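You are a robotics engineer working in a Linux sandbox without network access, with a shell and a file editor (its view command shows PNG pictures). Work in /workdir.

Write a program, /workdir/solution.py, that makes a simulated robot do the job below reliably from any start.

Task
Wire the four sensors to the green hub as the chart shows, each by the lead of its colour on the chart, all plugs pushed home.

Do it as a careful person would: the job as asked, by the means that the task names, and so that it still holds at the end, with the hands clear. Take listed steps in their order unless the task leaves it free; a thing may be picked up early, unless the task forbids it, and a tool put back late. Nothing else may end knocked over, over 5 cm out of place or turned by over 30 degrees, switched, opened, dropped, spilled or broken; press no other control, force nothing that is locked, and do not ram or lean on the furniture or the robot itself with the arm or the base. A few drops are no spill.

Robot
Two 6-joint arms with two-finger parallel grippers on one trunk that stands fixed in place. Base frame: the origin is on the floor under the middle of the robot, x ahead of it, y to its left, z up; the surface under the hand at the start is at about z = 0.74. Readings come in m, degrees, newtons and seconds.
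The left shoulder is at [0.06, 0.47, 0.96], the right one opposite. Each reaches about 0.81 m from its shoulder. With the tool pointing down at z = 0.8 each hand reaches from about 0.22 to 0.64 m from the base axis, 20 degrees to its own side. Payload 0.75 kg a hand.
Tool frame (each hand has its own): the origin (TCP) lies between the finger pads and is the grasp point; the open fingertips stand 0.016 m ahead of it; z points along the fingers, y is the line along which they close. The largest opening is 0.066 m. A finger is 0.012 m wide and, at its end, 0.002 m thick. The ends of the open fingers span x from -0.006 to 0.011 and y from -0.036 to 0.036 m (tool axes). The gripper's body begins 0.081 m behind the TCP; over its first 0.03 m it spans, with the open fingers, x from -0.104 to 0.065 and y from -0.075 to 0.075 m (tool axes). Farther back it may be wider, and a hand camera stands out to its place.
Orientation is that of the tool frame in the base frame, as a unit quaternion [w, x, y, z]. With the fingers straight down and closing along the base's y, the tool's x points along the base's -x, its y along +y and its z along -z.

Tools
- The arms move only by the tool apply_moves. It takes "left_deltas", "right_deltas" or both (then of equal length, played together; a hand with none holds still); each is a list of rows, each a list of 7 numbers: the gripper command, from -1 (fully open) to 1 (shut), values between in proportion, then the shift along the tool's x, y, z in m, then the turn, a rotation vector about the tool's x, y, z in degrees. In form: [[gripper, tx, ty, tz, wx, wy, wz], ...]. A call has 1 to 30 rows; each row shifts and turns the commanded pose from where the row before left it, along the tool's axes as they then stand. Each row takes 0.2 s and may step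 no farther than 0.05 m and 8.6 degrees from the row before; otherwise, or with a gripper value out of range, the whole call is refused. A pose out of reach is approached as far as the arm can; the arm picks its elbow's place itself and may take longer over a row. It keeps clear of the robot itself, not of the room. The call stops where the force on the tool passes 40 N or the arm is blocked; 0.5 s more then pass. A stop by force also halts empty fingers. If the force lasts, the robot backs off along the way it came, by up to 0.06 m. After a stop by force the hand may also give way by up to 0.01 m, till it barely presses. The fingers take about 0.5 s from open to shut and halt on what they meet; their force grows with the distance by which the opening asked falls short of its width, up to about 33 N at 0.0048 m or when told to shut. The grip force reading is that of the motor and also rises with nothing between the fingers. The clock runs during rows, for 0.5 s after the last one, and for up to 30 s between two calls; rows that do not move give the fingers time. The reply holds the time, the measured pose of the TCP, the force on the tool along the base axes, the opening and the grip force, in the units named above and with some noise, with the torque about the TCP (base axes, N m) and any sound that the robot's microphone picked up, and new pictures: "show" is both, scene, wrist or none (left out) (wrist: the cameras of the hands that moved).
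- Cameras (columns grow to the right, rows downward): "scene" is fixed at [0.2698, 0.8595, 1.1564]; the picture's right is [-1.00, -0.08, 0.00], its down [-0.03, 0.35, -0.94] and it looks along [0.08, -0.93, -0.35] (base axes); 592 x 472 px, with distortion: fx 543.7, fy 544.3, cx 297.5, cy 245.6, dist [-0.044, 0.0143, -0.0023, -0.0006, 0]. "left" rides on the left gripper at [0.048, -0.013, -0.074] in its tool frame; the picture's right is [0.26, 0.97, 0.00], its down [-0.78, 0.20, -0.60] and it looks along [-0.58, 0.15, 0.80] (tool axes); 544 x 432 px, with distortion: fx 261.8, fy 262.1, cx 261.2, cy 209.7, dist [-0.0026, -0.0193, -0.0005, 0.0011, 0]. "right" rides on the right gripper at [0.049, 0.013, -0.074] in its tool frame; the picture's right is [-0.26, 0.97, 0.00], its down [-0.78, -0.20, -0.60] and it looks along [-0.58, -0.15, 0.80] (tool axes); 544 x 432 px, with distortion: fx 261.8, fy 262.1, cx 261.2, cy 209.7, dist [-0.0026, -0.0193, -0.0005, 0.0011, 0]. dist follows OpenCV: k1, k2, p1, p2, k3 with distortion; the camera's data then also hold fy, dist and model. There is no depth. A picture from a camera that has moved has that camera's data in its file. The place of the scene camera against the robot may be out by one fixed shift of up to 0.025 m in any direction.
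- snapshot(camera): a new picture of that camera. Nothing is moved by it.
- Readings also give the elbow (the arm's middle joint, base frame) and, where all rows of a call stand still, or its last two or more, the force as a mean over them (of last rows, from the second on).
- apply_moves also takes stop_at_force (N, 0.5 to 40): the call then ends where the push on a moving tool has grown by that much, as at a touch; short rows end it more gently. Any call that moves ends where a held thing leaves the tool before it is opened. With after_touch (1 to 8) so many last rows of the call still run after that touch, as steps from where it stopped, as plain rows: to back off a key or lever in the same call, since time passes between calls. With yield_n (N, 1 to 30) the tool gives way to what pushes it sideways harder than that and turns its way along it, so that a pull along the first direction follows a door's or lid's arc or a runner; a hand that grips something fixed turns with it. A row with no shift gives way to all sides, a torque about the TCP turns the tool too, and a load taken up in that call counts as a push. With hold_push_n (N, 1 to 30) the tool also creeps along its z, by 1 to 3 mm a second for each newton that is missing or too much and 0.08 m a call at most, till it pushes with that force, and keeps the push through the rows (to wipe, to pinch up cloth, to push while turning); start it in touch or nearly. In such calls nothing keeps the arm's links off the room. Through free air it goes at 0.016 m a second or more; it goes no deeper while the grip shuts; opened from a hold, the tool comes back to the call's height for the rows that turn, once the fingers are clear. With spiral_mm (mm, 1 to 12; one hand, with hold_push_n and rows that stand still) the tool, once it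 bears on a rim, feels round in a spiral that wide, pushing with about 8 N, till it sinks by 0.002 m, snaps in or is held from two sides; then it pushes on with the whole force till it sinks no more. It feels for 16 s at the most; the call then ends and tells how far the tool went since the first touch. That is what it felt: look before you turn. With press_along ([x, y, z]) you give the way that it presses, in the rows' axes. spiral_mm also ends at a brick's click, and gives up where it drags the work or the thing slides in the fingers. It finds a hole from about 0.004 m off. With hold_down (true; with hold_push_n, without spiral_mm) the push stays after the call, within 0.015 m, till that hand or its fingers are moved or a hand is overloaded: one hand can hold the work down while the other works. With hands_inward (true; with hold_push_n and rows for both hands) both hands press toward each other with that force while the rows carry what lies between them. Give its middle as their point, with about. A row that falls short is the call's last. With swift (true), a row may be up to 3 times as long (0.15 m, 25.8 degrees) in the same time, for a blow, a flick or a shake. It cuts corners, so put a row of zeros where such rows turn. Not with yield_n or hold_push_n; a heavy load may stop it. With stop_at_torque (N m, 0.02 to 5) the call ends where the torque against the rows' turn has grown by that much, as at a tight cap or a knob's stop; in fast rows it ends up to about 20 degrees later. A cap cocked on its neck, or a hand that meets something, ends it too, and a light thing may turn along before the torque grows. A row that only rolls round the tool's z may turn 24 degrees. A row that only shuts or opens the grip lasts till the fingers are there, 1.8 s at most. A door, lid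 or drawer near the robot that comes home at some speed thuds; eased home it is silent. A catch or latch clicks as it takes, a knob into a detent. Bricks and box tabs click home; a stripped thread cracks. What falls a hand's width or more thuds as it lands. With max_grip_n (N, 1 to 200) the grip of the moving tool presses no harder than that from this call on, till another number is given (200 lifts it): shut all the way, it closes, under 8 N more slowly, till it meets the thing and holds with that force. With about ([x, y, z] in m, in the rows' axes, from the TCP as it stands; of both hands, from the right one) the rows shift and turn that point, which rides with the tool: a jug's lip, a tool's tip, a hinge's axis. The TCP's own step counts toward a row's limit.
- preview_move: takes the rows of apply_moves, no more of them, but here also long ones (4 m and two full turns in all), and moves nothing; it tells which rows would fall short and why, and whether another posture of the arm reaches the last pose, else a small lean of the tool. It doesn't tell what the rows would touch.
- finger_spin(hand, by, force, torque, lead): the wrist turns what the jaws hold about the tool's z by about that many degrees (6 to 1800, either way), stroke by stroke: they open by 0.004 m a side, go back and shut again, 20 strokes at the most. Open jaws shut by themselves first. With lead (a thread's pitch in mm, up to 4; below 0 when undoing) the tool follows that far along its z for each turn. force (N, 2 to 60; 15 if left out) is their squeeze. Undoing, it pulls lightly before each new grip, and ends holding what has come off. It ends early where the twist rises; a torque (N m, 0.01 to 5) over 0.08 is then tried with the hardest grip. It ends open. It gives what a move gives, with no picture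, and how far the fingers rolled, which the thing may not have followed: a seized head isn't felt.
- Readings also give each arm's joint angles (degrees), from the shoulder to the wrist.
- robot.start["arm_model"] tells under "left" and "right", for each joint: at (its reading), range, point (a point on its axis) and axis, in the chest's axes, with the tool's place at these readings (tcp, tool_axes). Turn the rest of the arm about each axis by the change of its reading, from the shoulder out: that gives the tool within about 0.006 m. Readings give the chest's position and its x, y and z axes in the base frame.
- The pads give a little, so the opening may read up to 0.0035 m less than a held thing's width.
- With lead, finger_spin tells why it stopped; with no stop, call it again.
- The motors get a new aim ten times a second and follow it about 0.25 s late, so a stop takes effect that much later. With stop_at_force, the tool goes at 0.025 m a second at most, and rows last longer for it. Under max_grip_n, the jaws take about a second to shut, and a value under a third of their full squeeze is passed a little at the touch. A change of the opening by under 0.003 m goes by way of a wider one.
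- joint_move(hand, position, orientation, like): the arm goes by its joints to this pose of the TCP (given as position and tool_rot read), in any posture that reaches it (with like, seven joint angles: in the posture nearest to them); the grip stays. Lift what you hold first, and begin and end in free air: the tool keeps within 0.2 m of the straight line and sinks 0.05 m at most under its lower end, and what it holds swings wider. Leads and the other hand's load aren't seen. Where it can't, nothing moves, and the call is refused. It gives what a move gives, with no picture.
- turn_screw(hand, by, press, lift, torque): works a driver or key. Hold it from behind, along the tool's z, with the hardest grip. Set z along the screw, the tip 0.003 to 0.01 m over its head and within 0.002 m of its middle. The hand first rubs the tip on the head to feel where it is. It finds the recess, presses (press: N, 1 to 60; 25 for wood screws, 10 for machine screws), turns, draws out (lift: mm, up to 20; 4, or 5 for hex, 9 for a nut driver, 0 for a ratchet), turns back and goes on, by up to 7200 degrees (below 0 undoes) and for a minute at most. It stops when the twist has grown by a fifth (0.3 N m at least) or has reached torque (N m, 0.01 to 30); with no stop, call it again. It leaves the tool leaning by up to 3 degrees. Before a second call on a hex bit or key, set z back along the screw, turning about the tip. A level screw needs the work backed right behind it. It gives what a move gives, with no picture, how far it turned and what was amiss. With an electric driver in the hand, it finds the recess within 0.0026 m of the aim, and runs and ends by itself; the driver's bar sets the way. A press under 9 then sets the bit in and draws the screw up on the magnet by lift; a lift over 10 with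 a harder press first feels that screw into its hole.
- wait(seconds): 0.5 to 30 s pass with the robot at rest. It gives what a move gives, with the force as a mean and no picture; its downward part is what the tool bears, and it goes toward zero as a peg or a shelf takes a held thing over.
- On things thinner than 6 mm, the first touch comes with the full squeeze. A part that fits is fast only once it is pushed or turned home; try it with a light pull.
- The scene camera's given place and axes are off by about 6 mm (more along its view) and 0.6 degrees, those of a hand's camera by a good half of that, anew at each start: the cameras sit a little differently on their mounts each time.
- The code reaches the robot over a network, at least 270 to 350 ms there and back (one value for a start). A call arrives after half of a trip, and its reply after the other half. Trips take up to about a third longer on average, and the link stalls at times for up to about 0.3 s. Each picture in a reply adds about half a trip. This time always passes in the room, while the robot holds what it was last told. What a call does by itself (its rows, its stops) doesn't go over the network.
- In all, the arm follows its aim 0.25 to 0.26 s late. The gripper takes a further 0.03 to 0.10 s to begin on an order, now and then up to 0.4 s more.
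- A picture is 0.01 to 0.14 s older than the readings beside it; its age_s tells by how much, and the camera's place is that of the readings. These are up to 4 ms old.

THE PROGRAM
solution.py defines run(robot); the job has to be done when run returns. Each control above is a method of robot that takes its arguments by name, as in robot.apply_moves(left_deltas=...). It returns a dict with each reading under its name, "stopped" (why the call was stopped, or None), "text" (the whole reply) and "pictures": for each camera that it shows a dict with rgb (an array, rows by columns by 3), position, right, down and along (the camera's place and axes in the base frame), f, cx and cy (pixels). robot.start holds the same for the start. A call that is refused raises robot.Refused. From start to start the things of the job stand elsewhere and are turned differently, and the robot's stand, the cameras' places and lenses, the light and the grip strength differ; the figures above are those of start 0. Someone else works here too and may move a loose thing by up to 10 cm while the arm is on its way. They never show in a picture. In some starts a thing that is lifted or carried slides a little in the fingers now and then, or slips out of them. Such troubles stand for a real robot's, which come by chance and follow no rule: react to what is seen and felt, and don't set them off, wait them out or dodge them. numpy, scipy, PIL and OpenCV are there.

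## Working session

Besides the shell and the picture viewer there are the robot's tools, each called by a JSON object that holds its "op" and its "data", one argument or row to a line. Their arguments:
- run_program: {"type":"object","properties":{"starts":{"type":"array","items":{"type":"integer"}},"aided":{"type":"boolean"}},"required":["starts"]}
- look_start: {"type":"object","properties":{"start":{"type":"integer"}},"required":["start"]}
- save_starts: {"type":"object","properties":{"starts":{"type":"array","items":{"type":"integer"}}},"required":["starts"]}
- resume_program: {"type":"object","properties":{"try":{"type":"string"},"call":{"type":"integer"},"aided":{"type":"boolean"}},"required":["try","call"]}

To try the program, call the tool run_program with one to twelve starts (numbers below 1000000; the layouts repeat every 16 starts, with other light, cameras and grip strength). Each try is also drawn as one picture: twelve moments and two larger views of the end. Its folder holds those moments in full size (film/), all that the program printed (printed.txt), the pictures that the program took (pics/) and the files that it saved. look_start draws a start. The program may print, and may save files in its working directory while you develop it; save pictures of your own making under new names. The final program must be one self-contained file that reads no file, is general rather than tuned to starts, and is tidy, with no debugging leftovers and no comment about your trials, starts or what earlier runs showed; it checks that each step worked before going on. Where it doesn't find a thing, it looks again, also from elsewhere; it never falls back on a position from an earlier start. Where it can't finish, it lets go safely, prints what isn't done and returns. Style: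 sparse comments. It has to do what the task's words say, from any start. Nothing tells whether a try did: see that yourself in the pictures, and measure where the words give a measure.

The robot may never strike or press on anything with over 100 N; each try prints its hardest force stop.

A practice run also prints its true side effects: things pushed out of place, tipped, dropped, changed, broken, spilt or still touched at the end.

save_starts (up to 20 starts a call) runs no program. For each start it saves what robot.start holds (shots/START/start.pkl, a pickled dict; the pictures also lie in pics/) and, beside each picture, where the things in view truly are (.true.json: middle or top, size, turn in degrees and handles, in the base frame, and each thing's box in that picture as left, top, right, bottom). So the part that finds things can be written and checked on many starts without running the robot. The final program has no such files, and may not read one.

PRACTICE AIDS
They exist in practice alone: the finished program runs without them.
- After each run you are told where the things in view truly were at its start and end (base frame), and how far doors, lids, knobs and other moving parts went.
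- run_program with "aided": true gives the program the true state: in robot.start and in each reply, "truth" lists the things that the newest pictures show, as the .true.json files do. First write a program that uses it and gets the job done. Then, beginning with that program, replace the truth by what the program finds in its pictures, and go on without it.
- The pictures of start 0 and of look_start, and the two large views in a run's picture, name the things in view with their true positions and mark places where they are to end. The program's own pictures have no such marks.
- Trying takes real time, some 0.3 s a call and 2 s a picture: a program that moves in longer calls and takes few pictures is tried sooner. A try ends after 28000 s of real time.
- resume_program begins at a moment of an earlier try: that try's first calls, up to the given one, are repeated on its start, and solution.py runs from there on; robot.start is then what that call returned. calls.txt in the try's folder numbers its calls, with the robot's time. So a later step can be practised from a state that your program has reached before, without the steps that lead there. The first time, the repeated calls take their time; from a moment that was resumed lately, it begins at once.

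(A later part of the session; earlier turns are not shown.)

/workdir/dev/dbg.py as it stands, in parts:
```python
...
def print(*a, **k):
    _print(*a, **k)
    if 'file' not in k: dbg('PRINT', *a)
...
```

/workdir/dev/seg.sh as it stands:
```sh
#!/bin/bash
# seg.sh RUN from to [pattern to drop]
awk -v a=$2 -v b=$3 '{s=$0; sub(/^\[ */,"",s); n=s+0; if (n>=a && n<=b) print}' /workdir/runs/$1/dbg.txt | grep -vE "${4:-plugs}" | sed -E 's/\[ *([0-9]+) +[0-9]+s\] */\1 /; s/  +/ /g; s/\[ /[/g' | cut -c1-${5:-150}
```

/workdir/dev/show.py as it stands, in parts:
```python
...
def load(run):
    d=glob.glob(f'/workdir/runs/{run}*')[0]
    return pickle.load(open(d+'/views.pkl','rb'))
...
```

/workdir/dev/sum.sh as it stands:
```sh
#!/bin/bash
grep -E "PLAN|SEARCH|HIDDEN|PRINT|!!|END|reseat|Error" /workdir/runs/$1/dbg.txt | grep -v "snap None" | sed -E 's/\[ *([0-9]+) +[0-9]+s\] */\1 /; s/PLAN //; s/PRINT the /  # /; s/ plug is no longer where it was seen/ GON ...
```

{"op": "run_program", "data": {
  "starts": [67,69,70,71,72,73,74,78],
  "aided": true
}}

```text
start 67: the program ran to its end; ended at 1357 s after 418 calls; force stops 1, the hardest at 40 N; side effects: none; picture: runs/026_start67/film.png
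truly, at the start (base frame, m): pink lead middle [0.296, 0.275, 0.743]; pink plug middle [0.268, 0.141, 0.748], turned 178.0 degrees; pink plug middle [0.317, 0.14, 0.748], turned 1.0 degrees; teal lead middle [0.361, -0.243, 0.743]; teal plug middle [0.34, -0.108, 0.748], turned 178.0 degrees; teal plug middle [0.388, -0.109, 0.748], turned 0.0 degrees; yellow lead middle [0.382, 0.14, 0.746]; yellow plug middle [0.325, 0.028, 0.748], turned -25.0 degrees; yellow plug middle [0.366, 0.002, 0.748], turned -29.0 degrees; black lead middle [0.28, -0.153, 0.743]; black plug middle [0.215, -0.033, 0.748], turned -162.0 degrees; black plug middle [0.261, -0.018, 0.748], turned -163.0 degrees; sliding gripper head middle [0.455, -0.618, 0.828], slid to 0.0 (shut 0.0, open 0.149); wiring chart middle [0.693, -0.045, 0.873], turned -81.0 degrees
truly, at the end (base frame, m): pink lead middle [0.285, 0.076, 0.762]; pink plug middle [0.404, -0.039, 0.782], turned 80.0 degrees; pink plug middle [0.404, 0.195, 0.782], turned 96.0 degrees; teal lead middle [0.283, -0.02, 0.763]; teal plug middle [0.404, 0.095, 0.782], turned 89.0 degrees; teal plug middle [0.404, -0.123, 0.783], turned 91.0 degrees; yellow lead middle [0.292, -0.129, 0.765]; yellow plug middle [0.404, -0.215, 0.782], turned -94.0 degrees; yellow plug middle [0.404, 0.002, 0.782], turned 91.0 degrees; black lead middle [0.287, -0.188, 0.761]; black plug middle [0.404, -0.081, 0.783], turned 133.0 degrees; black plug middle [0.404, -0.315, 0.782], turned -99.0 degrees; address label middle [0.472, 0.49, 0.815], turned -90.0 degrees; trial cell middle [0.299, -0.604, 0.756], turned -90.0 degrees; sliding gripper head middle [0.455, -0.618, 0.828], slid to 0.0 (shut 0.0, open 0.149); label feeder middle [0.52,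 0.49, 0.777], turned -90.0 degrees
truly, parts that move: sliding gripper head slides from 0 (shut) to 149 (open) mm: 0 at the start, 0 to 0 on the way, 0 at the end; brown mailer right inner wall turns from 90 (shut) to 0 (open) degrees: -0 at the start, -0 to -0 on the way, -0 at the end; brown mailer right wall top turns from 90 (shut) to 0 (open) degrees: -0 at the start, -0 to -0 on the way, -0 at the end
the yellow plug is no longer where it was seen
the right hand was stopped: stopped in row 5 (right hand): the force on the tool passed its limit at 40 N (the readings are from after the stop); the commanded pose is now the measured one
the yellow plug is not in its socket
the yellow plug is no longer where it was seen
the teal plug is no longer where it was seen
All eight plugs are home.

start 69: the program ran to its end; ended at 1372 s after 419 calls; force stops 0; side effects: none; picture: runs/026_start69/film.png
truly, at the start (base frame, m): pink lead middle [0.257, 0.22, 0.738]; pink plug middle [0.293, 0.088, 0.747], turned -153.0 degrees; pink plug middle [0.336, 0.11, 0.747], turned -153.0 degrees; teal lead middle [0.472, -0.337, 0.743]; teal plug middle [0.416, -0.213, 0.748], turned -164.0 degrees; teal plug middle [0.462, -0.2, 0.748], turned 16.0 degrees; yellow lead middle [0.375, 0.14, 0.743]; yellow plug middle [0.411, 0.008, 0.748], turned 33.0 degrees; yellow plug middle [0.454, 0.029, 0.748], turned 26.0 degrees; black lead middle [0.275, -0.269, 0.743]; black plug middle [0.28, -0.133, 0.748], turned -12.0 degrees; black plug middle [0.327, -0.143, 0.748], turned -5.0 degrees; wiring chart middle [0.745, -0.107, 0.873], turned -89.0 degrees
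truly, at the end (base frame, m): pink lead middle [0.442, 0.062, 0.775]; pink plug middle [0.504, -0.039, 0.783], turned -86.0 degrees; pink plug middle [0.504, 0.194, 0.782], turned -89.0 degrees; teal lead middle [0.425, -0.005, 0.769]; teal plug middle [0.504, 0.096, 0.782], turned -93.0 degrees; teal plug middle [0.504, -0.123, 0.782], turned 85.0 degrees; yellow lead middle [0.384, -0.104, 0.759]; yellow plug middle [0.504, -0.215, 0.783], turned 80.0 degrees; yellow plug middle [0.504, 0.003, 0.781], turned 94.0 degrees; black lead middle [0.385, -0.198, 0.764]; black plug middle [0.504, -0.081, 0.783], turned -111.0 degrees; black plug middle [0.504, -0.315, 0.782], turned 102.0 degrees; trial cell middle [0.399, -0.604, 0.756], turned -90.0 degrees; address label middle [0.572, 0.49, 0.815], turned -90.0 degrees; brown mailer right inner wall middle [0.459, 0.591, 0.741], turned to -0.0 degrees (shut 90.0, open 0.0); trial cell middle [0.399, -0.646, 0.756], turned -90.0 degrees
truly, parts that move: sliding gripper head slides from 0 (shut) to 149 (open) mm: 0 at the start, 0 to 0 on the way, 0 at the end; brown mailer right inner wall turns from 90 (shut) to 0 (open) degrees: -0 at the start, -0 to -0 on the way, -0 at the end; brown mailer right front ear turns from 90 (shut) to 0 (open) degrees: -0 at the start, -0 to -0 on the way, -0 at the end; brown mailer right wall top turns from 90 (shut) to 0 (open) degrees: -0 at the start, -0 to -0 on the way, -0 at the end
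the fingers did not close on the pink cable alone
the fingers did not close on the yellow plug alone
the pink plug is no longer where it was seen
the pink plug is no longer where it was seen
the pink plug is no longer where it was seen
All eight plugs are home.

start 70: the program ran to its end; ended at 1124 s after 379 calls; force stops 0; side effects: none; picture: runs/026_start70/film.png
truly, at the start (base frame, m): pink lead middle [0.322, 0.168, 0.743]; pink plug middle [0.291, 0.035, 0.748], turned 177.0 degrees; pink plug middle [0.339, 0.033, 0.748], turned -1.0 degrees; teal lead middle [0.481, -0.26, 0.746]; teal plug middle [0.431, -0.137, 0.748], turned -163.0 degrees; teal plug middle [0.476, -0.122, 0.748], turned 18.0 degrees; yellow lead middle [0.466, 0.158, 0.743]; yellow plug middle [0.398, 0.043, 0.748], turned -24.0 degrees; yellow plug middle [0.441, 0.023, 0.748], turned -25.0 degrees; black lead middle [0.395, -0.291, 0.743]; black plug middle [0.306, -0.187, 0.748], turned -150.0 degrees; black plug middle [0.348, -0.163, 0.748], turned -151.0 degrees; wiring chart middle [0.75, -0.114, 0.873], turned -82.0 degrees; trial cell middle [0.399, -0.554, 0.756], turned -90.0 degrees
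truly, at the end (base frame, m): pink lead middle [0.385, 0.126, 0.762]; pink plug middle [0.504, 0.011, 0.782], turned 81.0 degrees; pink plug middle [0.504, 0.245, 0.782], turned -104.0 degrees; teal lead middle [0.382, 0.042, 0.762]; teal plug middle [0.504, 0.145, 0.782], turned 90.0 degrees; teal plug middle [0.504, -0.073, 0.782], turned 92.0 degrees; yellow lead middle [0.384, -0.056, 0.76]; yellow plug middle [0.504, -0.165, 0.782], turned 89.0 degrees; yellow plug middle [0.504, 0.053, 0.782], turned 91.0 degrees; black lead middle [0.385, -0.149, 0.764]; black plug middle [0.504, -0.031, 0.782], turned 93.0 degrees; black plug middle [0.504, -0.265, 0.782], turned 119.0 degrees; trial cell middle [0.399, -0.554, 0.756], turned -90.0 degrees; trial cell middle [0.399, -0.596, 0.756], turned -90.0 degrees; sliding gripper head middle [0.555, -0.568, 0.828], slid to 0.0 (shut 0.0, open 0.149); round lot divider middle [0.399, -0.638, 0.756], turned -90.0 degrees
truly, parts that move: sliding gripper head slides from 0 (shut) to 149 (open) mm: 0 at the start, 0 to 0 on the way, 0 at the end; brown mailer right inner wall turns from 90 (shut) to 0 (open) degrees: -0 at the start, -0 to -0 on the way, -0 at the end; brown mailer right front ear turns from 90 (shut) to 0 (open) degrees: -0 at the start, -0 to -0 on the way, -0 at the end; brown mailer right outer wall turns from 90 (shut) to 0 (open) degrees: -0 at the start, -0 to -0 on the way, -0 at the end; brown mailer right wall top turns from 90 (shut) to 0 (open) degrees: -0 at the start, -0 to -0 on the way, -0 at the end
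the yellow plug does not sit well in the fingers
the teal plug is no longer where it was seen
the black plug is no longer where it was seen
the fingers did not close on the black plug alone
the teal plug is no longer where it was seen
All eight plugs are home.

start 71: the program ran to its end; ended at 1406 s after 491 calls; force stops 5, the hardest at 40 N; side effects: none; picture: runs/026_start71/film.png
truly, at the start (base frame, m): pink lead middle [0.32, 0.261, 0.743]; pink plug middle [0.293, 0.127, 0.748], turned 178.0 degrees; pink plug middle [0.341, 0.126, 0.748], turned 1.0 degrees; teal lead middle [0.404, -0.107, 0.743]; teal plug middle [0.397, 0.029, 0.748], turned 172.0 degrees; teal plug middle [0.444, 0.025, 0.748], turned 165.0 degrees; yellow lead middle [0.468, 0.238, 0.743]; yellow plug middle [0.408, 0.117, 0.748], turned -17.0 degrees; yellow plug middle [0.454, 0.102, 0.748], turned -18.0 degrees; black lead middle [0.362, -0.219, 0.744]; black plug middle [0.313, -0.09, 0.748], turned 13.0 degrees; black plug middle [0.365, -0.083, 0.748], turned -18.0 degrees
truly, at the end (base frame, m): pink lead middle [0.385, 0.228, 0.762]; pink plug middle [0.504, 0.111, 0.782], turned -58.0 degrees; pink plug middle [0.504, 0.345, 0.782], turned -90.0 degrees; teal lead middle [0.404, 0.135, 0.767]; teal plug middle [0.504, 0.245, 0.782], turned -87.0 degrees; teal plug middle [0.504, 0.027, 0.783], turned 86.0 degrees; yellow lead middle [0.384, 0.043, 0.758]; yellow plug middle [0.504, -0.064, 0.781], turned -96.0 degrees; yellow plug middle [0.504, 0.153, 0.782], turned 93.0 degrees; black lead middle [0.386, -0.049, 0.757]; black plug middle [0.504, 0.068, 0.781], turned -81.0 degrees; black plug middle [0.504, -0.165, 0.781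], turned -82.0 degrees; trial cell middle [0.399, -0.454, 0.756], turned -90.0 degrees; trial cell middle [0.399, -0.496, 0.756], turned -90.0 degrees; round lot divider middle [0.399, -0.538, 0.756], turned -90.0 degrees; sliding gripper head middle [0.555, -0.468, 0.828], slid to 0.0 (shut 0.0, open 0.149)
truly, parts that move: sliding gripper head slides from 0 (shut) to 149 (open) mm: 0 at the start, 0 to 0 on the way, 0 at the end
the right hand was stopped: stopped in row 7 (right hand): the held thing left the tool; the commanded pose is now the measured one
the teal plug is no longer where it was seen
the fingers did not close on the yellow plug alone
the fingers did not close on the teal plug alone
the teal plug does not go into its socket
All eight plugs are home.

start 72: the program ran to its end; ended at 945 s after 314 calls; force stops 0; side effects: none; picture: runs/026_start72/film.png
truly, at the start (base frame, m): pink lead middle [0.331, 0.275, 0.743]; pink plug middle [0.291, 0.145, 0.748], turned 173.0 degrees; pink plug middle [0.339, 0.139, 0.748], turned -5.0 degrees; teal lead middle [0.458, -0.249, 0.743]; teal plug middle [0.435, -0.114, 0.748], turned 179.0 degrees; teal plug middle [0.483, -0.115, 0.748], turned 1.0 degrees; yellow lead middle [0.451, 0.168, 0.743]; yellow plug middle [0.363, 0.065, 0.748], turned -31.0 degrees; yellow plug middle [0.403, 0.039, 0.748], turned -32.0 degrees; black lead middle [0.331, -0.229, 0.743]; black plug middle [0.281, -0.102, 0.748], turned -169.0 degrees; black plug middle [0.328, -0.092, 0.748], turned -170.0 degrees; trial cell middle [0.399, -0.504, 0.756], turned -90.0 degrees; sliding gripper head middle [0.555, -0.518, 0.828], slid to 0.0 (shut 0.0, open 0.149); trial cell middle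 [0.399, -0.546, 0.756], turned -90.0 degrees
truly, at the end (base frame, m): pink lead middle [0.385, 0.178, 0.761]; pink plug middle [0.504, 0.061, 0.782], turned -89.0 degrees; pink plug middle [0.504, 0.295, 0.782], turned 97.0 degrees; teal lead middle [0.383, 0.085, 0.763]; teal plug middle [0.504, 0.195, 0.782], turned -96.0 degrees; teal plug middle [0.504, -0.023, 0.782], turned -95.0 degrees; yellow lead middle [0.383, -0.005, 0.762]; yellow plug middle [0.504, -0.114, 0.783], turned -35.0 degrees; yellow plug middle [0.504, 0.103, 0.782], turned 86.0 degrees; black lead middle [0.385, -0.098, 0.763]; black plug middle [0.504, 0.019, 0.783], turned 103.0 degrees; black plug middle [0.505, -0.215, 0.782], turned -125.0 degrees; trial cell middle [0.399, -0.504, 0.756], turned -90.0 degrees; trial cell middle [0.399, -0.546, 0.756], turned -90.0 degrees; round lot divider middle [0.399, -0.588, 0.756], turned -90.0 degrees; sliding gripper head middle [0.555, -0.518, 0.828], slid to 0.0 (shut 0.0, open 0.149)
truly, parts that move: sliding gripper head slides from 0 (shut) to 149 (open) mm: 0 at the start, 0 to 0 on the way, 0 at the end; brown mailer right inner wall turns from 90 (shut) to 0 (open) degrees: -0 at the start, -0 to -0 on the way, -0 at the end; brown mailer right wall top turns from 90 (shut) to 0 (open) degrees: -0 at the start, -0 to -0 on the way, -0 at the end
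the yellow plug is no longer where it was seen
All eight plugs are home.

start 73: the program ran to its end; ended at 976 s after 316 calls; force stops 1, the hardest at 40 N; side effects: none; picture: runs/026_start73/film.png
truly, at the start (base frame, m): pink lead middle [0.279, 0.183, 0.743]; pink plug middle [0.301, 0.048, 0.748], turned -161.0 degrees; pink plug middle [0.346, 0.064, 0.748], turned -173.0 degrees; teal lead middle [0.458, -0.12, 0.743]; teal plug middle [0.437, 0.014, 0.748], turned 179.0 degrees; teal plug middle [0.484, 0.014, 0.748], turned 1.0 degrees; yellow lead middle [0.468, 0.292, 0.743]; yellow plug middle [0.403, 0.175, 0.748], turned -22.0 degrees; yellow plug middle [0.447, 0.156, 0.748], turned -23.0 degrees; black lead middle [0.39, -0.14, 0.743]; black plug middle [0.353, -0.009, 0.748], turned -175.0 degrees; black plug middle [0.401, -0.004, 0.748], turned -176.0 degrees
truly, at the end (base frame, m): pink lead middle [0.385, 0.179, 0.763]; pink plug middle [0.504, 0.061, 0.782], turned -82.0 degrees; pink plug middle [0.504, 0.295, 0.782], turned -20.0 degrees; teal lead middle [0.426, 0.081, 0.772]; teal plug middle [0.504, 0.195, 0.782], turned 93.0 degrees; teal plug middle [0.504, -0.022, 0.782], turned -93.0 degrees; yellow lead middle [0.383, -0.007, 0.761]; yellow plug middle [0.504, -0.115, 0.782], turned 88.0 degrees; black lead middle [0.385, -0.099, 0.763]; black plug middle [0.504, 0.019, 0.781], turned -84.0 degrees; black plug middle [0.504, -0.215, 0.782], turned 96.0 degrees; trial cell middle [0.399, -0.504, 0.756], turned -90.0 degrees; trial cell middle [0.399, -0.546, 0.756], turned -90.0 degrees; round lot divider middle [0.399, -0.588, 0.756], turned -90.0 degrees; sliding gripper head middle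 [0.555, -0.518, 0.828], slid to 0.0 (shut 0.0, open 0.149); trial cell middle [0.399, -0.63, 0.756], turned -90.0 degrees
truly, parts that move: sliding gripper head slides from 0 (shut) to 149 (open) mm: 0 at the start, 0 to 0 on the way, 0 at the end; brown mailer right inner wall turns from 90 (shut) to 0 (open) degrees: -0 at the start, -0 to -0 on the way, -0 at the end
the teal plug is no longer where it was seen
the left hand was stopped: stopped in row 2 (left hand): the force on the tool passed its limit at 40 N (the readings are from after the stop); the commanded pose is now the measured one
the left hand cannot reach [-0.  -0.1  0.1]
All eight plugs are home.

start 74: the program ran to its end; ended at 1072 s after 328 calls; force stops 0; side effects: none; picture: runs/026_start74/film.png
truly, at the start (base frame, m): pink lead middle [0.333, 0.222, 0.743]; pink plug middle [0.307, 0.088, 0.748], turned 179.0 degrees; pink plug middle [0.355, 0.087, 0.748], turned 1.0 degrees; teal lead middle [0.426, -0.108, 0.743]; teal plug middle [0.388, 0.023, 0.748], turned -172.0 degrees; teal plug middle [0.438, 0.029, 0.748], turned 2.0 degrees; yellow lead middle [0.422, 0.285, 0.743]; yellow plug middle [0.401, 0.15, 0.748], turned 8.0 degrees; yellow plug middle [0.449, 0.151, 0.748], turned 2.0 degrees; black lead middle [0.333, -0.133, 0.743]; black plug middle [0.284, -0.001, 0.748], turned -166.0 degrees; black plug middle [0.334, -0.001, 0.748], turned -169.0 degrees
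truly, at the end (base frame, m): pink lead middle [0.385, 0.177, 0.762]; pink plug middle [0.504, 0.061, 0.782], turned 88.0 degrees; pink plug middle [0.504, 0.295, 0.781], turned 131.0 degrees; teal lead middle [0.39, 0.059, 0.763]; teal plug middle [0.504, 0.195, 0.782], turned -97.0 degrees; teal plug middle [0.504, -0.023, 0.781], turned 85.0 degrees; yellow lead middle [0.387, 0.005, 0.761]; yellow plug middle [0.504, -0.114, 0.782], turned 90.0 degrees; yellow plug middle [0.504, 0.103, 0.782], turned -9.0 degrees; black lead middle [0.4, -0.098, 0.771]; black plug middle [0.504, -0.215, 0.782], turned -108.0 degrees; black plug middle [0.504, 0.018, 0.783], turned 94.0 degrees; trial cell middle [0.399, -0.504, 0.756], turned -90.0 degrees; trial cell middle [0.399, -0.546, 0.756], turned -90.0 degrees; round lot divider middle [0.399, -0.588, 0.756], turned -90.0 degrees; sliding gripper head middle [0.555, -0.518, 0.828], slid to 0.0 (shut 0.0, open 0.149)
truly, parts that move: sliding gripper head slides from 0 (shut) to 149 (open) mm: 0 at the start, 0 to 0 on the way, 0 at the end; brown mailer right inner wall turns from 90 (shut) to 0 (open) degrees: -0 at the start, -0 to -0 on the way, -0 at the end
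the yellow plug is no longer where it was seen
the pink plug is no longer where it was seen
the fingers did not close on the black plug alone
All eight plugs are home.

start 78: the program ran to its end; ended at 1024 s after 323 calls; force stops 0; side effects: none; picture: runs/026_start78/film.png
truly, at the start (base frame, m): pink lead middle [0.297, 0.186, 0.743]; pink plug middle [0.276, 0.051, 0.748], turned -179.0 degrees; pink plug middle [0.324, 0.052, 0.748], turned 3.0 degrees; teal lead middle [0.462, -0.186, 0.743]; teal plug middle [0.396, -0.07, 0.748], turned -157.0 degrees; teal plug middle [0.44, -0.051, 0.748], turned 25.0 degrees; yellow lead middle [0.42, 0.273, 0.743]; yellow plug middle [0.431, 0.137, 0.748], turned 21.0 degrees; yellow plug middle [0.477, 0.149, 0.748], turned 15.0 degrees; black lead middle [0.369, -0.287, 0.743]; black plug middle [0.289, -0.177, 0.748], turned -155.0 degrees; black plug middle [0.332, -0.156, 0.748], turned -155.0 degrees
truly, at the end (base frame, m): pink lead middle [0.389, 0.103, 0.762]; pink plug middle [0.503, 0.01, 0.782], turned 92.0 degrees; pink plug middle [0.504, 0.244, 0.782], turned 107.0 degrees; teal lead middle [0.382, 0.029, 0.761]; teal plug middle [0.504, 0.145, 0.783], turned -137.0 degrees; teal plug middle [0.504, -0.073, 0.782], turned 91.0 degrees; yellow lead middle [0.406, -0.056, 0.765]; yellow plug middle [0.504, 0.053, 0.782], turned 90.0 degrees; yellow plug middle [0.504, -0.165, 0.782], turned -87.0 degrees; black lead middle [0.385, -0.147, 0.764]; black plug middle [0.504, -0.031, 0.783], turned 99.0 degrees; black plug middle [0.504, -0.265, 0.782], turned 98.0 degrees; trial cell middle [0.399, -0.554, 0.756], turned -90.0 degrees; trial cell middle [0.399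, -0.596, 0.756], turned -90.0 degrees; sliding gripper head middle [0.555, -0.568, 0.828], slid to 0.0 (shut 0.0, open 0.149); round lot divider middle [0.399, -0.638, 0.756], turned -90.0 degrees
truly, parts that move: sliding gripper head slides from 0 (shut) to 149 (open) mm: 0 at the start, 0 to 0 on the way, 0 at the end; brown mailer right inner wall turns from 90 (shut) to 0 (open) degrees: -0 at the start, -0 to -0 on the way, -0 at the end; brown mailer right front ear turns from 90 (shut) to 0 (open) degrees: -0 at the start, -0 to -0 on the way, -0 at the end; brown mailer right outer wall turns from 90 (shut) to 0 (open) degrees: -0 at the start, -0 to -0 on the way, -0 at the end
the black plug is no longer where it was seen
All eight plugs are home.
```

```bash
cd /workdir; for r in 026_start67 026_start71 026_start73; do echo == $r; dev/sum.sh $r 80 | tail -32; done
```

```text
== 026_start67
80 SEARCH black 0
83 connect l yellow -51,69 h-122 f0 y63 p10 r-18 a4 o28
113 SEARCH yellow 0
114 connect r yellow -80,64 h162 f0 y-155 p10 r0 a0 o28
118   # yellow GONE
119 SEARCH pink 1
129 HIDDEN pink [-178.    58.3    7.5] h-77 el0
130 connect r yellow -72,61 h-8 f0 y-155 p18 r0 a0 o28
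142 !! pop stopped in row 5 (right hand): the force on the tool passed its limit
142   # right hand was stopped: stopped in row 5 (right hand): the force on the 
151   # yellow plug is not in its socket
155 connect r yellow -116,-115 h-29 f0 y-155 p26 r0 a0 o28
185 SEARCH yellow 0
186 connect r teal -82,-54 h87 f0 y155 p26 r0 a0 o28
217 SEARCH teal 0
218 relay r teal -39,-27 h27 f0 y-63 p26 r0 a4 o28
234 relay r teal -96,10 h-8 f0 y-63 p2 r0 a0 o28
248 connect r yellow -67,-110 h-24 f0 y63 p26 r0 a0 o28
249   # yellow GONE
250 SEARCH yellow 1
258 HIDDEN yellow [-191.1  -30.8    7.5] h-117 el0
259 relay l yellow -172,51 h71 f0 y63 p-12 r0 a0 o28
273 connect l yellow -128,81 h41 f0 y63 p18 r0 a0 o28
301 tug l pink -169,21 h-74 f0 y21 
313 connect l pink -111,109 h-59 f0 y21 p26 r0 a0 o28
341 connect r teal -99,-53 h-11 f0 y-63 p18 r0 a0 o28
345   # teal GONE
346 SEARCH teal 0
349 connect r teal -181,-90 h-75 f0 y-63 p10 r18 a4 o20
378 connect r black -185,-9 h77 f0 y-21 p10 r-18 a4 o24
418 PRINT All eight plugs are home.
418 END
== 026_start71
95 SEARCH black 0
99 connect l teal -124,-68 h83 f0 y155 p10 r10 a0 o28
102   # teal GONE
103 connect l yellow -65,19 h-108 f0 y63 p18 r-10 a0 o28
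132 SEARCH yellow 0
135 relay l black -211,-173 h84 f0 y-21 p-12 r0 a0 o28
149 connect l black -157,24 h64 f0 y-21 p26 r0 a0 o28
178 tug r teal -19,-123 h61 f0 y-63 
192 connect r yellow -149,-77 h-67 f0 y-155 p10 r-10 a4 o28
199   # fingers did not close on the yellow plug alone
202 tug l yellow -153,-80 h-78 f1 y-155 
216 SEARCH yellow 0
219 relay l yellow -167,-9 h-77 f0 y-155 p26 r0 a0 o28
233 connect r yellow -120,-114 h-31 f0 y-155 p18 r0 a-4 o28
263 relay r teal -139,-180 h57 f0 y155 p26 r0 a0 o28
272   # fingers did not close on the teal plug alone
275 connect r teal -130,-166 h68 f1 y-63 p26 r0 a8 o28
298 !! None stopped in row 1 (right hand): the force on the tool passed its limi
312 !! None stopped in row 1 (right hand): the force on the tool passed its limi
326 !! None stopped in row 1 (right hand): the force on the tool passed its limi
340 !! None stopped in row 1 (right hand): the force on the tool passed its limi
341   # teal plug does not go into its socket
346 tug r teal -60,-174 h17 f0 y-63 
358 relay r teal -121,-165 h24 f0 y-63 p26 r0 a0 o28
372 connect l teal -94,-65 h20 f0 y155 p18 r0 a0 o28
403 SEARCH teal 0
406 connect l pink -229,35 h-88 f0 y21 p18 r0 a0 o28
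434 connect l teal -133,-88 h-101 f0 y-63 p26 r0 a0 o20
471 reseat
485 !! None stopped in row 1 (right hand): the force on the tool passed its limi
491 PRINT All eight plugs are home.
491 END
== 026_start73
17 connect l pink -178,31 h-71 f0 y255 p18 r0 a0 o28
48 SEARCH pink 0
52 connect r black -119,-52 h96 f0 y-255 p18 r0 a0 o28
82 SEARCH black 0
85 connect l yellow -69,127 h-114 f0 y63 p18 r-10 a0 o28
115 SEARCH yellow 0
118 connect l teal -84,-32 h89 f0 y155 p2 r10 a0 o28
147 SEARCH teal 0
148 connect r yellow -163,-9 h-65 f0 y-155 p10 r-10 a0 o28
178 connect r teal -39,-5 h26 f0 y-63 p26 r-10 a-4 o28
179   # teal GONE
180 connect l teal -38,-43 h-36 f0 y-63 p26 r0 a-4 o28
211 connect l pink -237,-16 h-90 f0 y21 p26 r0 a0 o28
239 tug r black -166,-79 h66 f0 y-21 
253 SEARCH black 0
256 relay r black -194,-143 h69 f0 y-21 p10 r0 a0 o28
270 connect l black -146,-41 h47 f0 y-21 p26 r10 a0 o28
308 !! None stopped in row 2 (left hand): the force on the tool passed its limit
308   # left hand was stopped: stopped in row 2 (left hand): the force on the to
308   # left hand cannot reach [-0.  -0.1  0.1]
316 PRINT All eight plugs are home.
316 END
```

```bash
cd /workdir && dev/seg.sh 026_start73 305 312 plugs 170; echo; dev/seg.sh 026_start71 282 313 plugs 140; echo; dev/seg.sh 026_start67 130 143 "xxxx" 170
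```

```text
305 go [-35. 63. 90.] [-60. 15. -0.] err [-0. -1.4 -0.3] [-0. -0. -0.7] F [-16. 11.4 0.5] w 60.4
305 view 102 left edges 195 corr [-0.2 -0.3 0.3]
305 INSPECT 0.063 -0.9
306 go [-35. 21. 90.] [-60. 15. -0.] err [0.8 -0.2 1. ] [0. 0. 0.2] F [-18. 14. -0.2] w 60.4
306 view 103 left edges 186 corr [-0.6 -0.1 0.3]
306 INSPECT 0.021 -0.8
307 go [-35. -63. 90.] [-60. 15. -0.] err [1.7 -1.6 5.9] [0.1 -0.5 -0. ] F [-23.7 24.6 3.2] w 60.4
307 view 104 left edges 167 corr [-2.1 1.8 -1.2]
307 INSPECT -0.063 -1.0
308 !! None stopped in row 2 (left hand): the force on the tool passed its limit at 40 N (the readings are from after the stop); the commanded pose is now the measured on
308 PRINT the left hand was stopped: stopped in row 2 (left hand): the force on the tool passed its limit at 40 N (the readings are from after the stop); the commanded po
308 recover
308 PRINT the left hand cannot reach [-0. -0.1 0.1]
311 go [-222.5 321.7 239.6] [-1.2 -0. -0. ] err [-4.5 0.1 1.2] [1.7 -2.2 1. ] F [11.4 -6.1 1.7] w 50.4
312 go [-35. -155. 90.] [60. 15. -0.] err [-1. 1.1 -1.4] [-0.5 -0.1 0.3] F [-15.3 -11.2 1. ] w 59.8
312 view 105 right edges 156 corr [-0.2 0.2 0.5]
312 INSPECT -0.155 -1.1

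282 grasp (0, 8) w 14.6 gf 7.0
283 grasp (0, 200) w 14.3 gf 23.4
284 go [-126.5 -159.6 69.3] [65.5 26. -0. ] err [0.6 -1. -3. ] [0. 0.5 0. ] F [-1.9 -1.7 -9.8] w 14.3
284 view 96 right edges 82 corr [-0. 0.1 0.1]
284 held [12.7 0.5 6.1] pitch 20.7 tip [-115.2 -137.4 15.6] h66.0 el4.8
285 go [-68.6 -67.9 51.6] [-0.4 20.5 -26. ] err [-1.7 -4.9 -5.5] [0.7 0.3 0. ] F [-3.6 -4.3 5.2] w 14.3
285 view 97 right edges 31 corr [0.2 0.1 -0. ]
285 held [12.9 0.5 6.1] pitch 20.8 tip [-46.2 -68.2 -6.7] h0.3 el-0.5
286 go [-57.4 -68. 51.7] [-0.8 20.5 -26. ] err [-0. 3.4 2.8] [-0.6 0.1 -0.3] F [-14.7 -16.5 2.9] w 14.3
287 go [-48.4 -68. 51.7] [-0.8 20.5 -26. ] err [1.4 0.1 1.6] [-0.1 -0.3 -0.4] F [-14.6 -17.3 3.4] w 14.3
287 view 98 right edges 122 corr [0. -0. -0.1]
287 held [12.9 0.4 6.1] pitch 20.4 tip [-23. -63. 1.7] h0.3 el0.9
287 push
288 press 0.0 tip [-22.3 0.8 0.1] F [-15.1 -17.8 3.5]
289 press 0.0 tip [-18.3 -0.1 0.2] F [-15.6 -18.6 3. ]
290 press 0.0 tip [-14.9 0.8 1.6] F [-15.7 -17.7 3.8]
290 view 99 right edges 124 corr [0.1 -0. 0.1]
290 held [12.9 0.4 6.1] pitch 19.9 tip [-15.1 -62.3 1.4] h-0.2 el0.3
291 press 0.0 tip [-11.4 1.1 0.8] F [-16.5 -18.8 3.3]
292 press 0.0 tip [-9.6 0.8 -0.7] F [-16.2 -18.1 3.9]
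293 press 0.0 tip [-6.2 -0.3 0. ] F [-16.8 -19. 3.7]
294 press 0.0 tip [-4. 0.5 0.7] F [-16.9 -19. 3.3]
294 view 100 right edges 118 corr [-0.2 0.1 -0. ]
294 held [12.9 0.5 6.2] pitch 19.5 tip [-4.4 -62.9 0.3] h-0.2 el0.7
295 press 0.0 tip [-1.7 -0.5 0.5] F [-17.2 -18.9 3.6]
296 press 1.0 tip [2.2 0.1 0.3] F [-19.7 -19.4 4.2]
297 press 4.5 tip [6.4 0.5 0.3] F [-25.1 -23. 4.8]
298 !! None stopped in row 1 (right hand): the force on the tool passed its limit at 40 N (the readings are from after the stop); the comman
298 press 5.5 tip [8.2 0.9 -0.8] F [-9. -10. 1.3]
299 go [-68.3 -68. 51.5] [-1.3 18.9 -26. ] err [0.7 0.3 1.9] [-0.3 -0.5 0.4] F [16.2 18.6 -7.1] w 14.3
299 view 101 right edges 90 corr [0.1 0.1 0.2]
299 held [13.2 0.6 7.2] pitch 16.0 tip [-43.2 -64. 2.7] h-2.4 el3.1
300 go [-56.6 -68.2 51.9] [-0.8 15.6 -25.9] err [0.6 1.8 5.1] [-0.5 -0.1 -0. ] F [-14.9 -17. 2.8] w 14.3
301 go [-47.6 -68.2 51.9] [-0.8 15.6 -25.9] err [-0.8 0.7 1.2] [-0.6 0.2 -0.1] F [-16.5 -18. 3.2] w 14.3
301 view 102 right edges 117 corr [-0.2 -0. -0. ]
301 held [13.1 0.5 7.3] pitch 15.4 tip [-25.1 -62.3 0.7] h0.2 el0.2
301 push
302 press 0.0 tip [-22.2 1.6 1. ] F [-17. -17.7 2.7]
303 press 0.0 tip [-17.7 -0.5 -0.3] F [-17.1 -18.6 2.4]
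304 press 0.0 tip [-14.5 0. 0.1] F [-15.8 -16.7 2.8]
304 view 103 right edges 114 corr [-0.2 0.2 -0. ]
304 held [13.1 0.4 7.4] pitch 15.2 tip [-14.6 -62.9 1.3] h0.3 el0.3
305 press 0.0 tip [-12.6 -0.3 0.2] F [-17.9 -18.9 3. ]
306 press 0.0 tip [-9.4 -0. -0.1] F [-18.3 -19.2 3.5]
307 press 0.0 tip [-6.4 -0.1 -0.8] F [-18.5 -19.5 2.7]
308 press 0.0 tip [-4.4 -0.4 0.1] F [-18. -19.9 3.2]
308 view 104 right edges 108 corr [-0.1 0.1 0. ]
308 held [13.1 0.4 7.3] pitch 14.8 tip [-4.3 -63.8 1.4] h-0.1 el0.7
309 press 0.0 tip [-1.5 0.3 -0.1] F [-19.3 -19.5 3.5]
310 press 1.0 tip [2.9 -0.1 -0.6] F [-22. -20.7 3.2]
311 press 3.6 tip [6.1 0.2 -0.5] F [-23.5 -19.8 5.1]
312 !! None stopped in row 1 (right hand): the force on the tool passed its limit at 40 N (the readings are from after the stop); the comman
312 press 6.0 tip [7.9 0.1 -0.8] F [10.4 11.1 3.1]
313 go [-67.5 -68.1 51.8] [-1. 14.4 -25.9] err [-0.3 -0.7 -3.7] [1. -0.1 0.1] F [17.9 20.2 -6.9] w 14.3
313 view 105 right edges 33 corr [0.1 0.1 0.3]
313 held [13. 0.3 7.9] pitch 14.5 tip [-44. -64.5 -4.7] h-0.6 el0.1

130 go [-178. 58.3 100. ] [45. 5. -0.] err [-2. 2.7 -7.1] [-0.9 -1. -0.7] F [-4.9 15.1 1.5] w 66.1
130 view 51 left edges 110 corr [-0.3 -0.1 0. ]
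130 plugs y -72,61 h-8 t1.7; p* -166,22 h-78 t1.7; t -33,-55 h89 t1.8; t -81,-58 h89 t1.7; b -193,-21 h69 t1.6
130 PLAN connect r yellow -72,61 h-8 f0 y-155 p18 r0 a0 o28
132 go [-121. 427.4 239.3] [-0.3 -0. -0. ] err [-0.4 -1.2 1.9] [1.2 -0.3 0.1] F [0. -1.5 -8.8] w 66.1
132 pick
133 go [-70.9 61. 83.9] [-8. 18. 0.] err [-1.8 -2. -1.2] [0. 0.8 -0.3] F [-8.8 -18.7 1.5] w 39.8
133 view 52 right edges 131 corr [-0.1 0.1 0.4]
133 plugs y* -72,63 h-7 t1.6; p -166,22 h-78 t1.7; t* -33,-55 h89 t1.8; t* -81,-56 h89 t1.4; b -193,-21 h69 t1.6
134 grasp (0.002, 8) w 3.9 gf 0.1
135 go [-77.8 63.3 39.9] [-6.7 18. 0. ] err [2.5 2.4 3.5] [-0.7 -0.5 0.3] F [-8.1 -17.4 4.4] w 2.0
136 grasp (0.028,) w 27.9 gf 0.1
136 view 53 right edges 90 corr [0.3 -0.1 0.1]
136 plugs y* -67,61 h-5 t1.8
137 go [-69.4 60.9 29.9] [-5.2 18. 0. ] err [-0.8 -1.1 -2.3] [0.2 0.2 -0.3] F [0.2 2.7 3.3] w 27.9
138 go [-65.9 60.6 18.9] [-5.2 18. 0. ] err [0.8 -0.5 0.1] [0.2 -0.2 0.1] F [-7.2 -16.4 5.2] w 27.9
139 grasp (0, 8) w 14.7 gf 6.6
140 grasp (0, 200) w 14.0 gf 23.4
141 go [-65.9 60.6 68.9] [-5.2 18. 0. ] err [-2.4 -2.8 -9.6] [0.8 0.6 -0. ] F [4.1 2. -13.8] w 14.0
141 view 54 right edges 32 corr [0.3 0.1 0.1]
141 held [6.5 0. 10.2] pitch 17.3 tip [-37.4 54.7 5.3] h-5.3 el0.2
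142 !! pop stopped in row 5 (right hand): the force on the tool passed its limit at 40 N (the readings are from after the stop); the commanded pose is now the measured on
142 PRINT the right hand was stopped: stopped in row 5 (right hand): the force on the tool passed its limit at 40 N (the readings are from after the stop); the commanded 
142 recover
142 lay
143 go [-122.1 -104.1 34.7] [-25.1 17.3 0. ] err [2.8 6.6 2.9] [-0.7 -0.2 1.2] F [0.8 3.5 4.7] w 14.1
```

```bash
cd /workdir && cat > /tmp/elb.py <<'E'
import pickle,glob,numpy as np
rows=[]
for f in sorted(glob.glob('runs/02[2356]_start*/views.pkl')):
    V,C=pickle.load(open(f,'rb'))
    for v in V:
        if abs(v['width']-0.06)<0.002 and abs(v['tool'][0,3]+0.035)<0.01:
            r=C[v['call']-1][2]; rows.append((v['q'][2],np.linalg.norm(r[v['side']+'_wrist_force'])))
R=np.array(rows)
for a in range(20,110,10):
    m=(R[:,0]>=a)&(R[:,0]<a+10)
    if m.any(): print(a,m.sum(),R[m,1].mean().round(1),R[m,1].max().round(1))
E
python3 /tmp/elb.py; cat src/10_view.py src/20_rail.py
```

```text
20 8 29.5 34.3
30 4 32.6 33.7
40 38 27.4 32.4
50 46 23.2 26.8
60 51 21.8 25.3
70 54 18.7 22.4
80 68 16.7 19.5
90 92 14.8 17.4
100 27 14.1 15.9

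# ---------------------------------------------------------------- pictures

HUES = {'orange': (12, 15), 'yellow': (46, 13), 'green': (142, 22),
        'teal': (183, 15), 'blue': (221, 16), 'pink': (322, 24)}


class View:
    """A picture and its camera. T takes camera axes (right, down, along) to the base frame."""

    def __init__(self, pic):
        rgb = np.asarray(pic['rgb'], np.float32)
        self.h, self.w = rgb.shape[:2]
        axes = np.column_stack([pic['right'], pic['down'], pic['along']])
        self.T = frame(Rot.from_matrix(axes).as_matrix(), pic['position'])
        self.K = np.array([[pic['f'], 0, pic['cx']], [0, pic.get('fy', pic['f']), pic['cy']], [0, 0, 1.0]])
        self.dist = np.array(pic.get('dist', np.zeros(5)), float)
        flat = rgb[::3, ::3].reshape(-1, 3)
        hi, lo = flat.max(1), flat.min(1)
        grey = flat[(hi > 70) & (hi < 245) & (hi - lo < 0.22 * hi)]
        if len(grey) > 200:
            rgb = rgb / np.median(grey / grey.mean(1, keepdims=True), axis=0).astype(np.float32)
        self.light = np.median(grey[:, 1]) if len(grey) > 200 else 130.0
        self.rgb = cv2.GaussianBlur(rgb, (0, 0), 0.7)
        self.lo, self.hi = self.rgb.min(2), self.rgb.max(2)
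        hsv = cv2.cvtColor(self.rgb, cv2.COLOR_RGB2HSV)
        self.hue, self.sat = hsv[..., 0], hsv[..., 1]
        self.masks = {}

    def mask(self, colour):
        """How well each pixel fits a colour, from 0 to 1."""
        if colour not in self.masks:
            if colour == 'black':
                m = ramp(self.hi / np.clip(self.light, 100, 150), 0.66, 0.46) * ramp(self.hi - self.lo, 26, 16)
            elif colour == 'dark':
                ground = cv2.morphologyEx(cv2.GaussianBlur(self.hi, (0, 0), 2), cv2.MORPH_CLOSE, np.ones((91, 91)))
                ground = np.minimum(ground, np.clip(self.light, 100, 150))
                m = ramp((ground - self.hi) / np.maximum(ground - 28, 25), 0.45, 0.8) * ramp(self.hi - self.lo, 26, 16)
            elif colour == 'grey':
                m = ramp(self.hi, 50, 70) * ramp(self.sat, 0.3, 0.2)
            else:
                hue, width = HUES[colour]
                m = (ramp(np.abs(wrap(self.hue - hue)), width + 5, width - 3)
                     * ramp(self.sat, 0.2, 0.36) * ramp(self.hi - self.lo, 12, 24))
            self.masks[colour] = m.astype(np.float32)
        return self.masks[colour]

    def lead(self, colour):
        """Like mask, but black counts only where it is darker than the ground round it."""
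        return self.mask('dark' if colour == 'black' else colour)

    def project(self, P, T=None):
        T = self.T if T is None else T
        C = (np.asarray(P) - T[:3, 3]) @ T[:3, :3]
        z = np.maximum(C[..., 2], 1e-4)
        x, y = np.clip(C[..., 0] / z, -3, 3), np.clip(C[..., 1] / z, -3, 3)
        k1, k2, p1, p2, k3 = self.dist
        r2 = np.minimum(x * x + y * y, 2.2)
        g = 1 + r2 * (k1 + r2 * (k2 + r2 * k3))
        u = x * g + 2 * p1 * x * y + p2 * (r2 + 2 * x * x)
        v = y * g + p1 * (r2 + 2 * y * y) + 2 * p2 * x * y
        return np.stack([self.K[0, 0] * u + self.K[0, 2], self.K[1, 1] * v + self.K[1, 2]], -1)

    def rays(self, uv):
        n = cv2.undistortPoints(np.asarray(uv, float).reshape(-1, 1, 2), self.K, self.dist)[:, 0]
        return np.c_[n, np.ones(len(n))] @ self.T[:3, :3].T

    def on_level(self, uv, z):
        d = self.rays(uv)
        return self.T[:3, 3] + d * ((z - self.T[2, 3]) / np.minimum(d[:, 2], -1e-3))[:, None]

    def inside(self, uv, margin=2):
        return ((uv >= margin) & (uv <= [self.w - 1 - margin, self.h - 1 - margin])).all(-1)


def ramp(x, zero, one):
    return np.clip((x - zero) / (one - zero), 0, 1)


def sample(image, uv, order=1):
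    return map_coordinates(image, [uv[..., 1], uv[..., 0]], order=order, mode='constant')


def cover(image, uv):
    """Blanks the convex patch round these pixels."""
    cv2.fillConvexPoly(image, cv2.convexHull(np.round(np.clip(uv, -2000, 2000)).astype(np.int32)), 0)

# ---------------------------------------------------------------- the rail
# The bench frame lies on the table under the middle of the hub's face: x into the sockets, z up.

SOCKET_Z, TABLE_EDGE = 0.0427, -0.272
PORTS = {1: 0.063, 2: 0.021, 3: -0.021, 4: -0.063}
SENSORS = {'black': 0.255, 'blue': 0.155, 'orange': -0.155, 'grey': -0.255}
HUB_TOP, SENSOR_TOP = 0.0362, 0.0342
BOX_COLOURS = ['green'] + list(SENSORS)
HOLE = -1
# Least and most x, y, z of the hub, the rail's plate, the sensors and their knobs.
RAIL_BOXES = ([(0, 0.055, -0.092, 0.092, 0, 0.079), (-0.012, 0.07, -0.31, 0.31, -0.05, 0.005)]
              + [(0, 0.055, y - 0.028, y + 0.028, 0, 0.077) for y in SENSORS.values()]
              + [(0.015, 0.045, y - 0.015, y + 0.015, 0, 0.094) for y in SENSORS.values()])


def rail_edges():
    """Points on the edges of labels and socket rings: place, way to the bright side, face normal, box."""
    rows = []

    def label(centre, a, b, half_a, half_b, face, box):
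        for u, v, hu, hv in ((a, b, half_a, half_b), (b, a, half_b, half_a)):
            for s in (-1, 1):
                for t in np.linspace(-0.8, 0.8, 10 if hv > 0.02 else 5):
                    rows.append(np.r_[centre + s * hu * u + t * hv * v, -s * u, face, box])

    def ring(y, box):
        for x, radius, s, kind in ((-0.001, 0.0108, -1, box), (-0.001, 0.0081, 1, box), (0, 0.0043, 1, HOLE)):
            for a in np.linspace(0, 2 * np.pi, 16, endpoint=False):
                d = np.cos(a) * EY + np.sin(a) * EZ
                rows.append(np.r_[[x, y, 0] + radius * d, s * d, -EX, kind])

    for y in PORTS.values():
        label(np.array([0, y, 0.0229]), EY, EZ, 0.0092, 0.0082, -EX, 0)
        label(np.array([0.0132, y, HUB_TOP]), EY, EX, 0.0092, 0.0096, EZ, 0)
        ring(y, 0)
    for box, y in enumerate(SENSORS.values(), 1):
        label(np.array([0, y, 0.0219]), EY, EZ, 0.0252, 0.0072, -EX, box)
        label(np.array([0.0133, y, SENSOR_TOP]), EY, EX, 0.0252, 0.0076, EZ, box)
        ring(y, box)
    rows = np.array(rows)
    return rows[:, :3] + SOCKET_Z * EZ, rows[:, 3:6], rows[:, 6:9], rows[:, 9].astype(int)


EDGE_P, EDGE_N, EDGE_FACE, EDGE_BOX = rail_edges()


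def rail_guess(views):
    """Coarse rail frame from the colours of the boxes, searched over the whole bench."""
    boxes = {'green': (0, 0.088), 'blue': (SENSORS['blue'], 0.026), 'orange': (SENSORS['orange'], 0.026)}
    probes = []
    for colour, (y, half) in boxes.items():
        ys = y + np.linspace(-0.85, 0.85, 9 if half > 0.05 else 3) * half
        P = [(x, v, z) for v in ys for x, z in ((0, -0.018), (0, 0.01), (0.002, 0.035), (0.028, 0.036), (0.046, 0.036))]
        P += [(x, y + s * (half + 0.022), z) for s in (-1, 1) for x, z in ((0.01, 0.036), (0.04, 0.036))]
        P += [(x, v, z) for v in ys for x, z in ((-0.012, -0.034), (0.068, 0.036))]
        weight = np.r_[np.ones(5 * len(ys)), np.full(4, -1.0), np.full(2 * len(ys), -1.0)]
        probes.append((colour, np.array(P), weight / np.sqrt(len(ys))))
    maps = [{c: cv2.GaussianBlur(v.mask(c), (0, 0), 2.5) for c in boxes} for v in views]

    def best(xs, ys, yaws):
        grid = np.stack(np.meshgrid(xs, ys, [TABLE_Z + SOCKET_Z]), -1).reshape(-1, 1, 3)
        found = []
        for yaw in yaws:
            score = sum(sample(m[c], v.project(grid + P @ turn(EZ, yaw).T), 0) @ w
                        for v, m in zip(views, maps) for c, P, w in probes)
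            found.append((score.max(), *grid[score.argmax(), 0, :2], yaw))
        return max(found)

    _, x, y, yaw = best(np.arange(0.38, 0.70, 0.012), np.arange(-0.28, 0.28, 0.012), np.arange(-28, 29, 4))
    near = np.linspace(-1, 1, 9)
    _, x, y, yaw = best(x + 0.012 * near, y + 0.012 * near, yaw + 4 * near)
    return frame(turn(EZ, yaw), [x, y, TABLE_Z])


def fit_rail(view, T0, reach=14, wide=False):
    """The camera's pose in the rail frame from the label and ring edges, starting at T0.

    Returns the pose, its information matrix (camera axes) and the edge points that fit; or None.
    """
    C = apply(inv(T0), EDGE_P)
    uv = view.project(EDGE_P, T0)
    facing = -(unit(EDGE_P - T0[:3, 3]) * EDGE_FACE).sum(1)
    seen = (C[:, 2] > 0.03) & view.inside(uv, -reach) & (facing > 0.25) & (facing > 1.5 * C[:, 2])
    seen &= ((EDGE_BOX != HOLE) | (C[:, 2] < 0.22 * facing)) & (wide | (sample(view.clear, uv, 0) > 0))
    if seen.sum() < 20:
        return None
    P, N, F, box, uv = EDGE_P[seen], EDGE_N[seen], EDGE_FACE[seen], EDGE_BOX[seen], uv[seen]
    n = unit(view.project(P + 1e-4 * np.cross(N, F), T0) - uv) @ [[0, 1], [-1, 0]]
    n *= np.sign(((view.project(P + 1e-4 * N, T0) - uv) * n).sum(1))[:, None]
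    level = np.log(view.lo + 25)

    def strength(at, order=1, base=1.0):
        """Contrast across the edge at pixels (point, trial, 2), where its dark side has the box's colour."""
        m = base * n[:, None]
        rise = sample(level, at + m, order) - sample(level, at - m, order)
        for b, colour in enumerate(BOX_COLOURS):
            k = box == b
            rise[k] *= 0.15 + 0.85 * sample(view.mask(colour), at[k] - m[k] - n[k, None], 0)
            rise[k] *= 2.0 if colour == 'grey' else 1
        return rise * view.inside(at, 3)

    shifts = np.stack(np.meshgrid(*[np.arange(-reach, reach + 1, 2.0)] * 2), -1).reshape(-1, 2)
    nearness = 1 - 0.15 * (shifts ** 2).sum(1) / reach ** 2
    middle, trials = uv[view.inside(uv, -reach)].mean(0), []
    for zoom in (0.92, 0.96, 1, 1.04, 1.08) if wide else (0.975, 1, 1.025):
        for roll in (-5, -2.5, 0, 2.5, 5) if wide else (-1.5, 0, 1.5):
            at = middle + zoom * (uv - middle) @ turn(EZ, roll)[:2, :2]
            score = np.clip(strength(at[:, None] + shifts, 0, 1.5) - 0.08, 0, 0.4).sum(0) * nearness
            trials.append((score.max(), at + shifts[score.argmax()]))

    def refine(at):
        prior = np.r_[[0.012] * 3, [0.05] * 3]
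        x = np.zeros(6)
        for span in (4, 3, 3, 2, 1.5, 1.5):
            ts = np.arange(-span, span + 0.01, 0.5)
            g = strength(at[:, None] + n[:, None] * ts[:, None])
            k = np.argmax(np.minimum(g, 0.5) * (1 - 0.4 * (ts / span) ** 2), axis=1)
            e = at + n * ts[k, None]
            fine = np.arange(-1.5, 1.51, 0.25)
            line = e[:, None] + n[:, None] * fine[:, None]
            rise = sample(view.lo, line + 0.8 * n[:, None]) - sample(view.lo, line - 0.8 * n[:, None])
            w = np.maximum(rise - 0.75 * rise.max(1, keepdims=True), 0) + 1e-9
            e = e + n * (w @ fine / w.sum(1))[:, None]
            ok = (g[np.arange(len(k)), k] > 0.12) & (rise[:, 1:-1].max(1) > rise[:, [0, -1]].max(1))
            if ok.sum() < 15:
                return 0, None
            x, info = robust_fit(lambda x: ((view.project(P[ok], T0 @ step(x)) - e[ok]) * n[ok]).sum(1),
                                 x, prior, span / 4)
            at = view.project(P, T0 @ step(x))
        ok &= np.abs(((at - e) * n).sum(1)) < 0.7
        return ok.sum(), (T0 @ step(x), info, np.flatnonzero(seen)[ok])

    trials.sort(key=lambda t: -t[0])
    return max((refine(at) for _, at in trials[:3 if wide else 2]), key=lambda r: r[0])[1]


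def robust_fit(misfit, x, prior, scale, rounds=3):
    """Gauss-Newton on pixel misfits with Cauchy weights and a zero-mean prior. Gives x and its information."""
    for _ in range(rounds):
        r = misfit(x)
        J = np.stack([(misfit(x + d) - r) / 1e-3 for d in np.diag(1e-3 * prior)], 1)
        JW = J.T / (1 + (r / scale) ** 2) / (2 * scale) ** 2
        x = x - prior * np.linalg.solve(JW @ J + np.eye(len(x)), JW @ r + x / prior)
    return x, JW @ J / np.outer(prior, prior)
```

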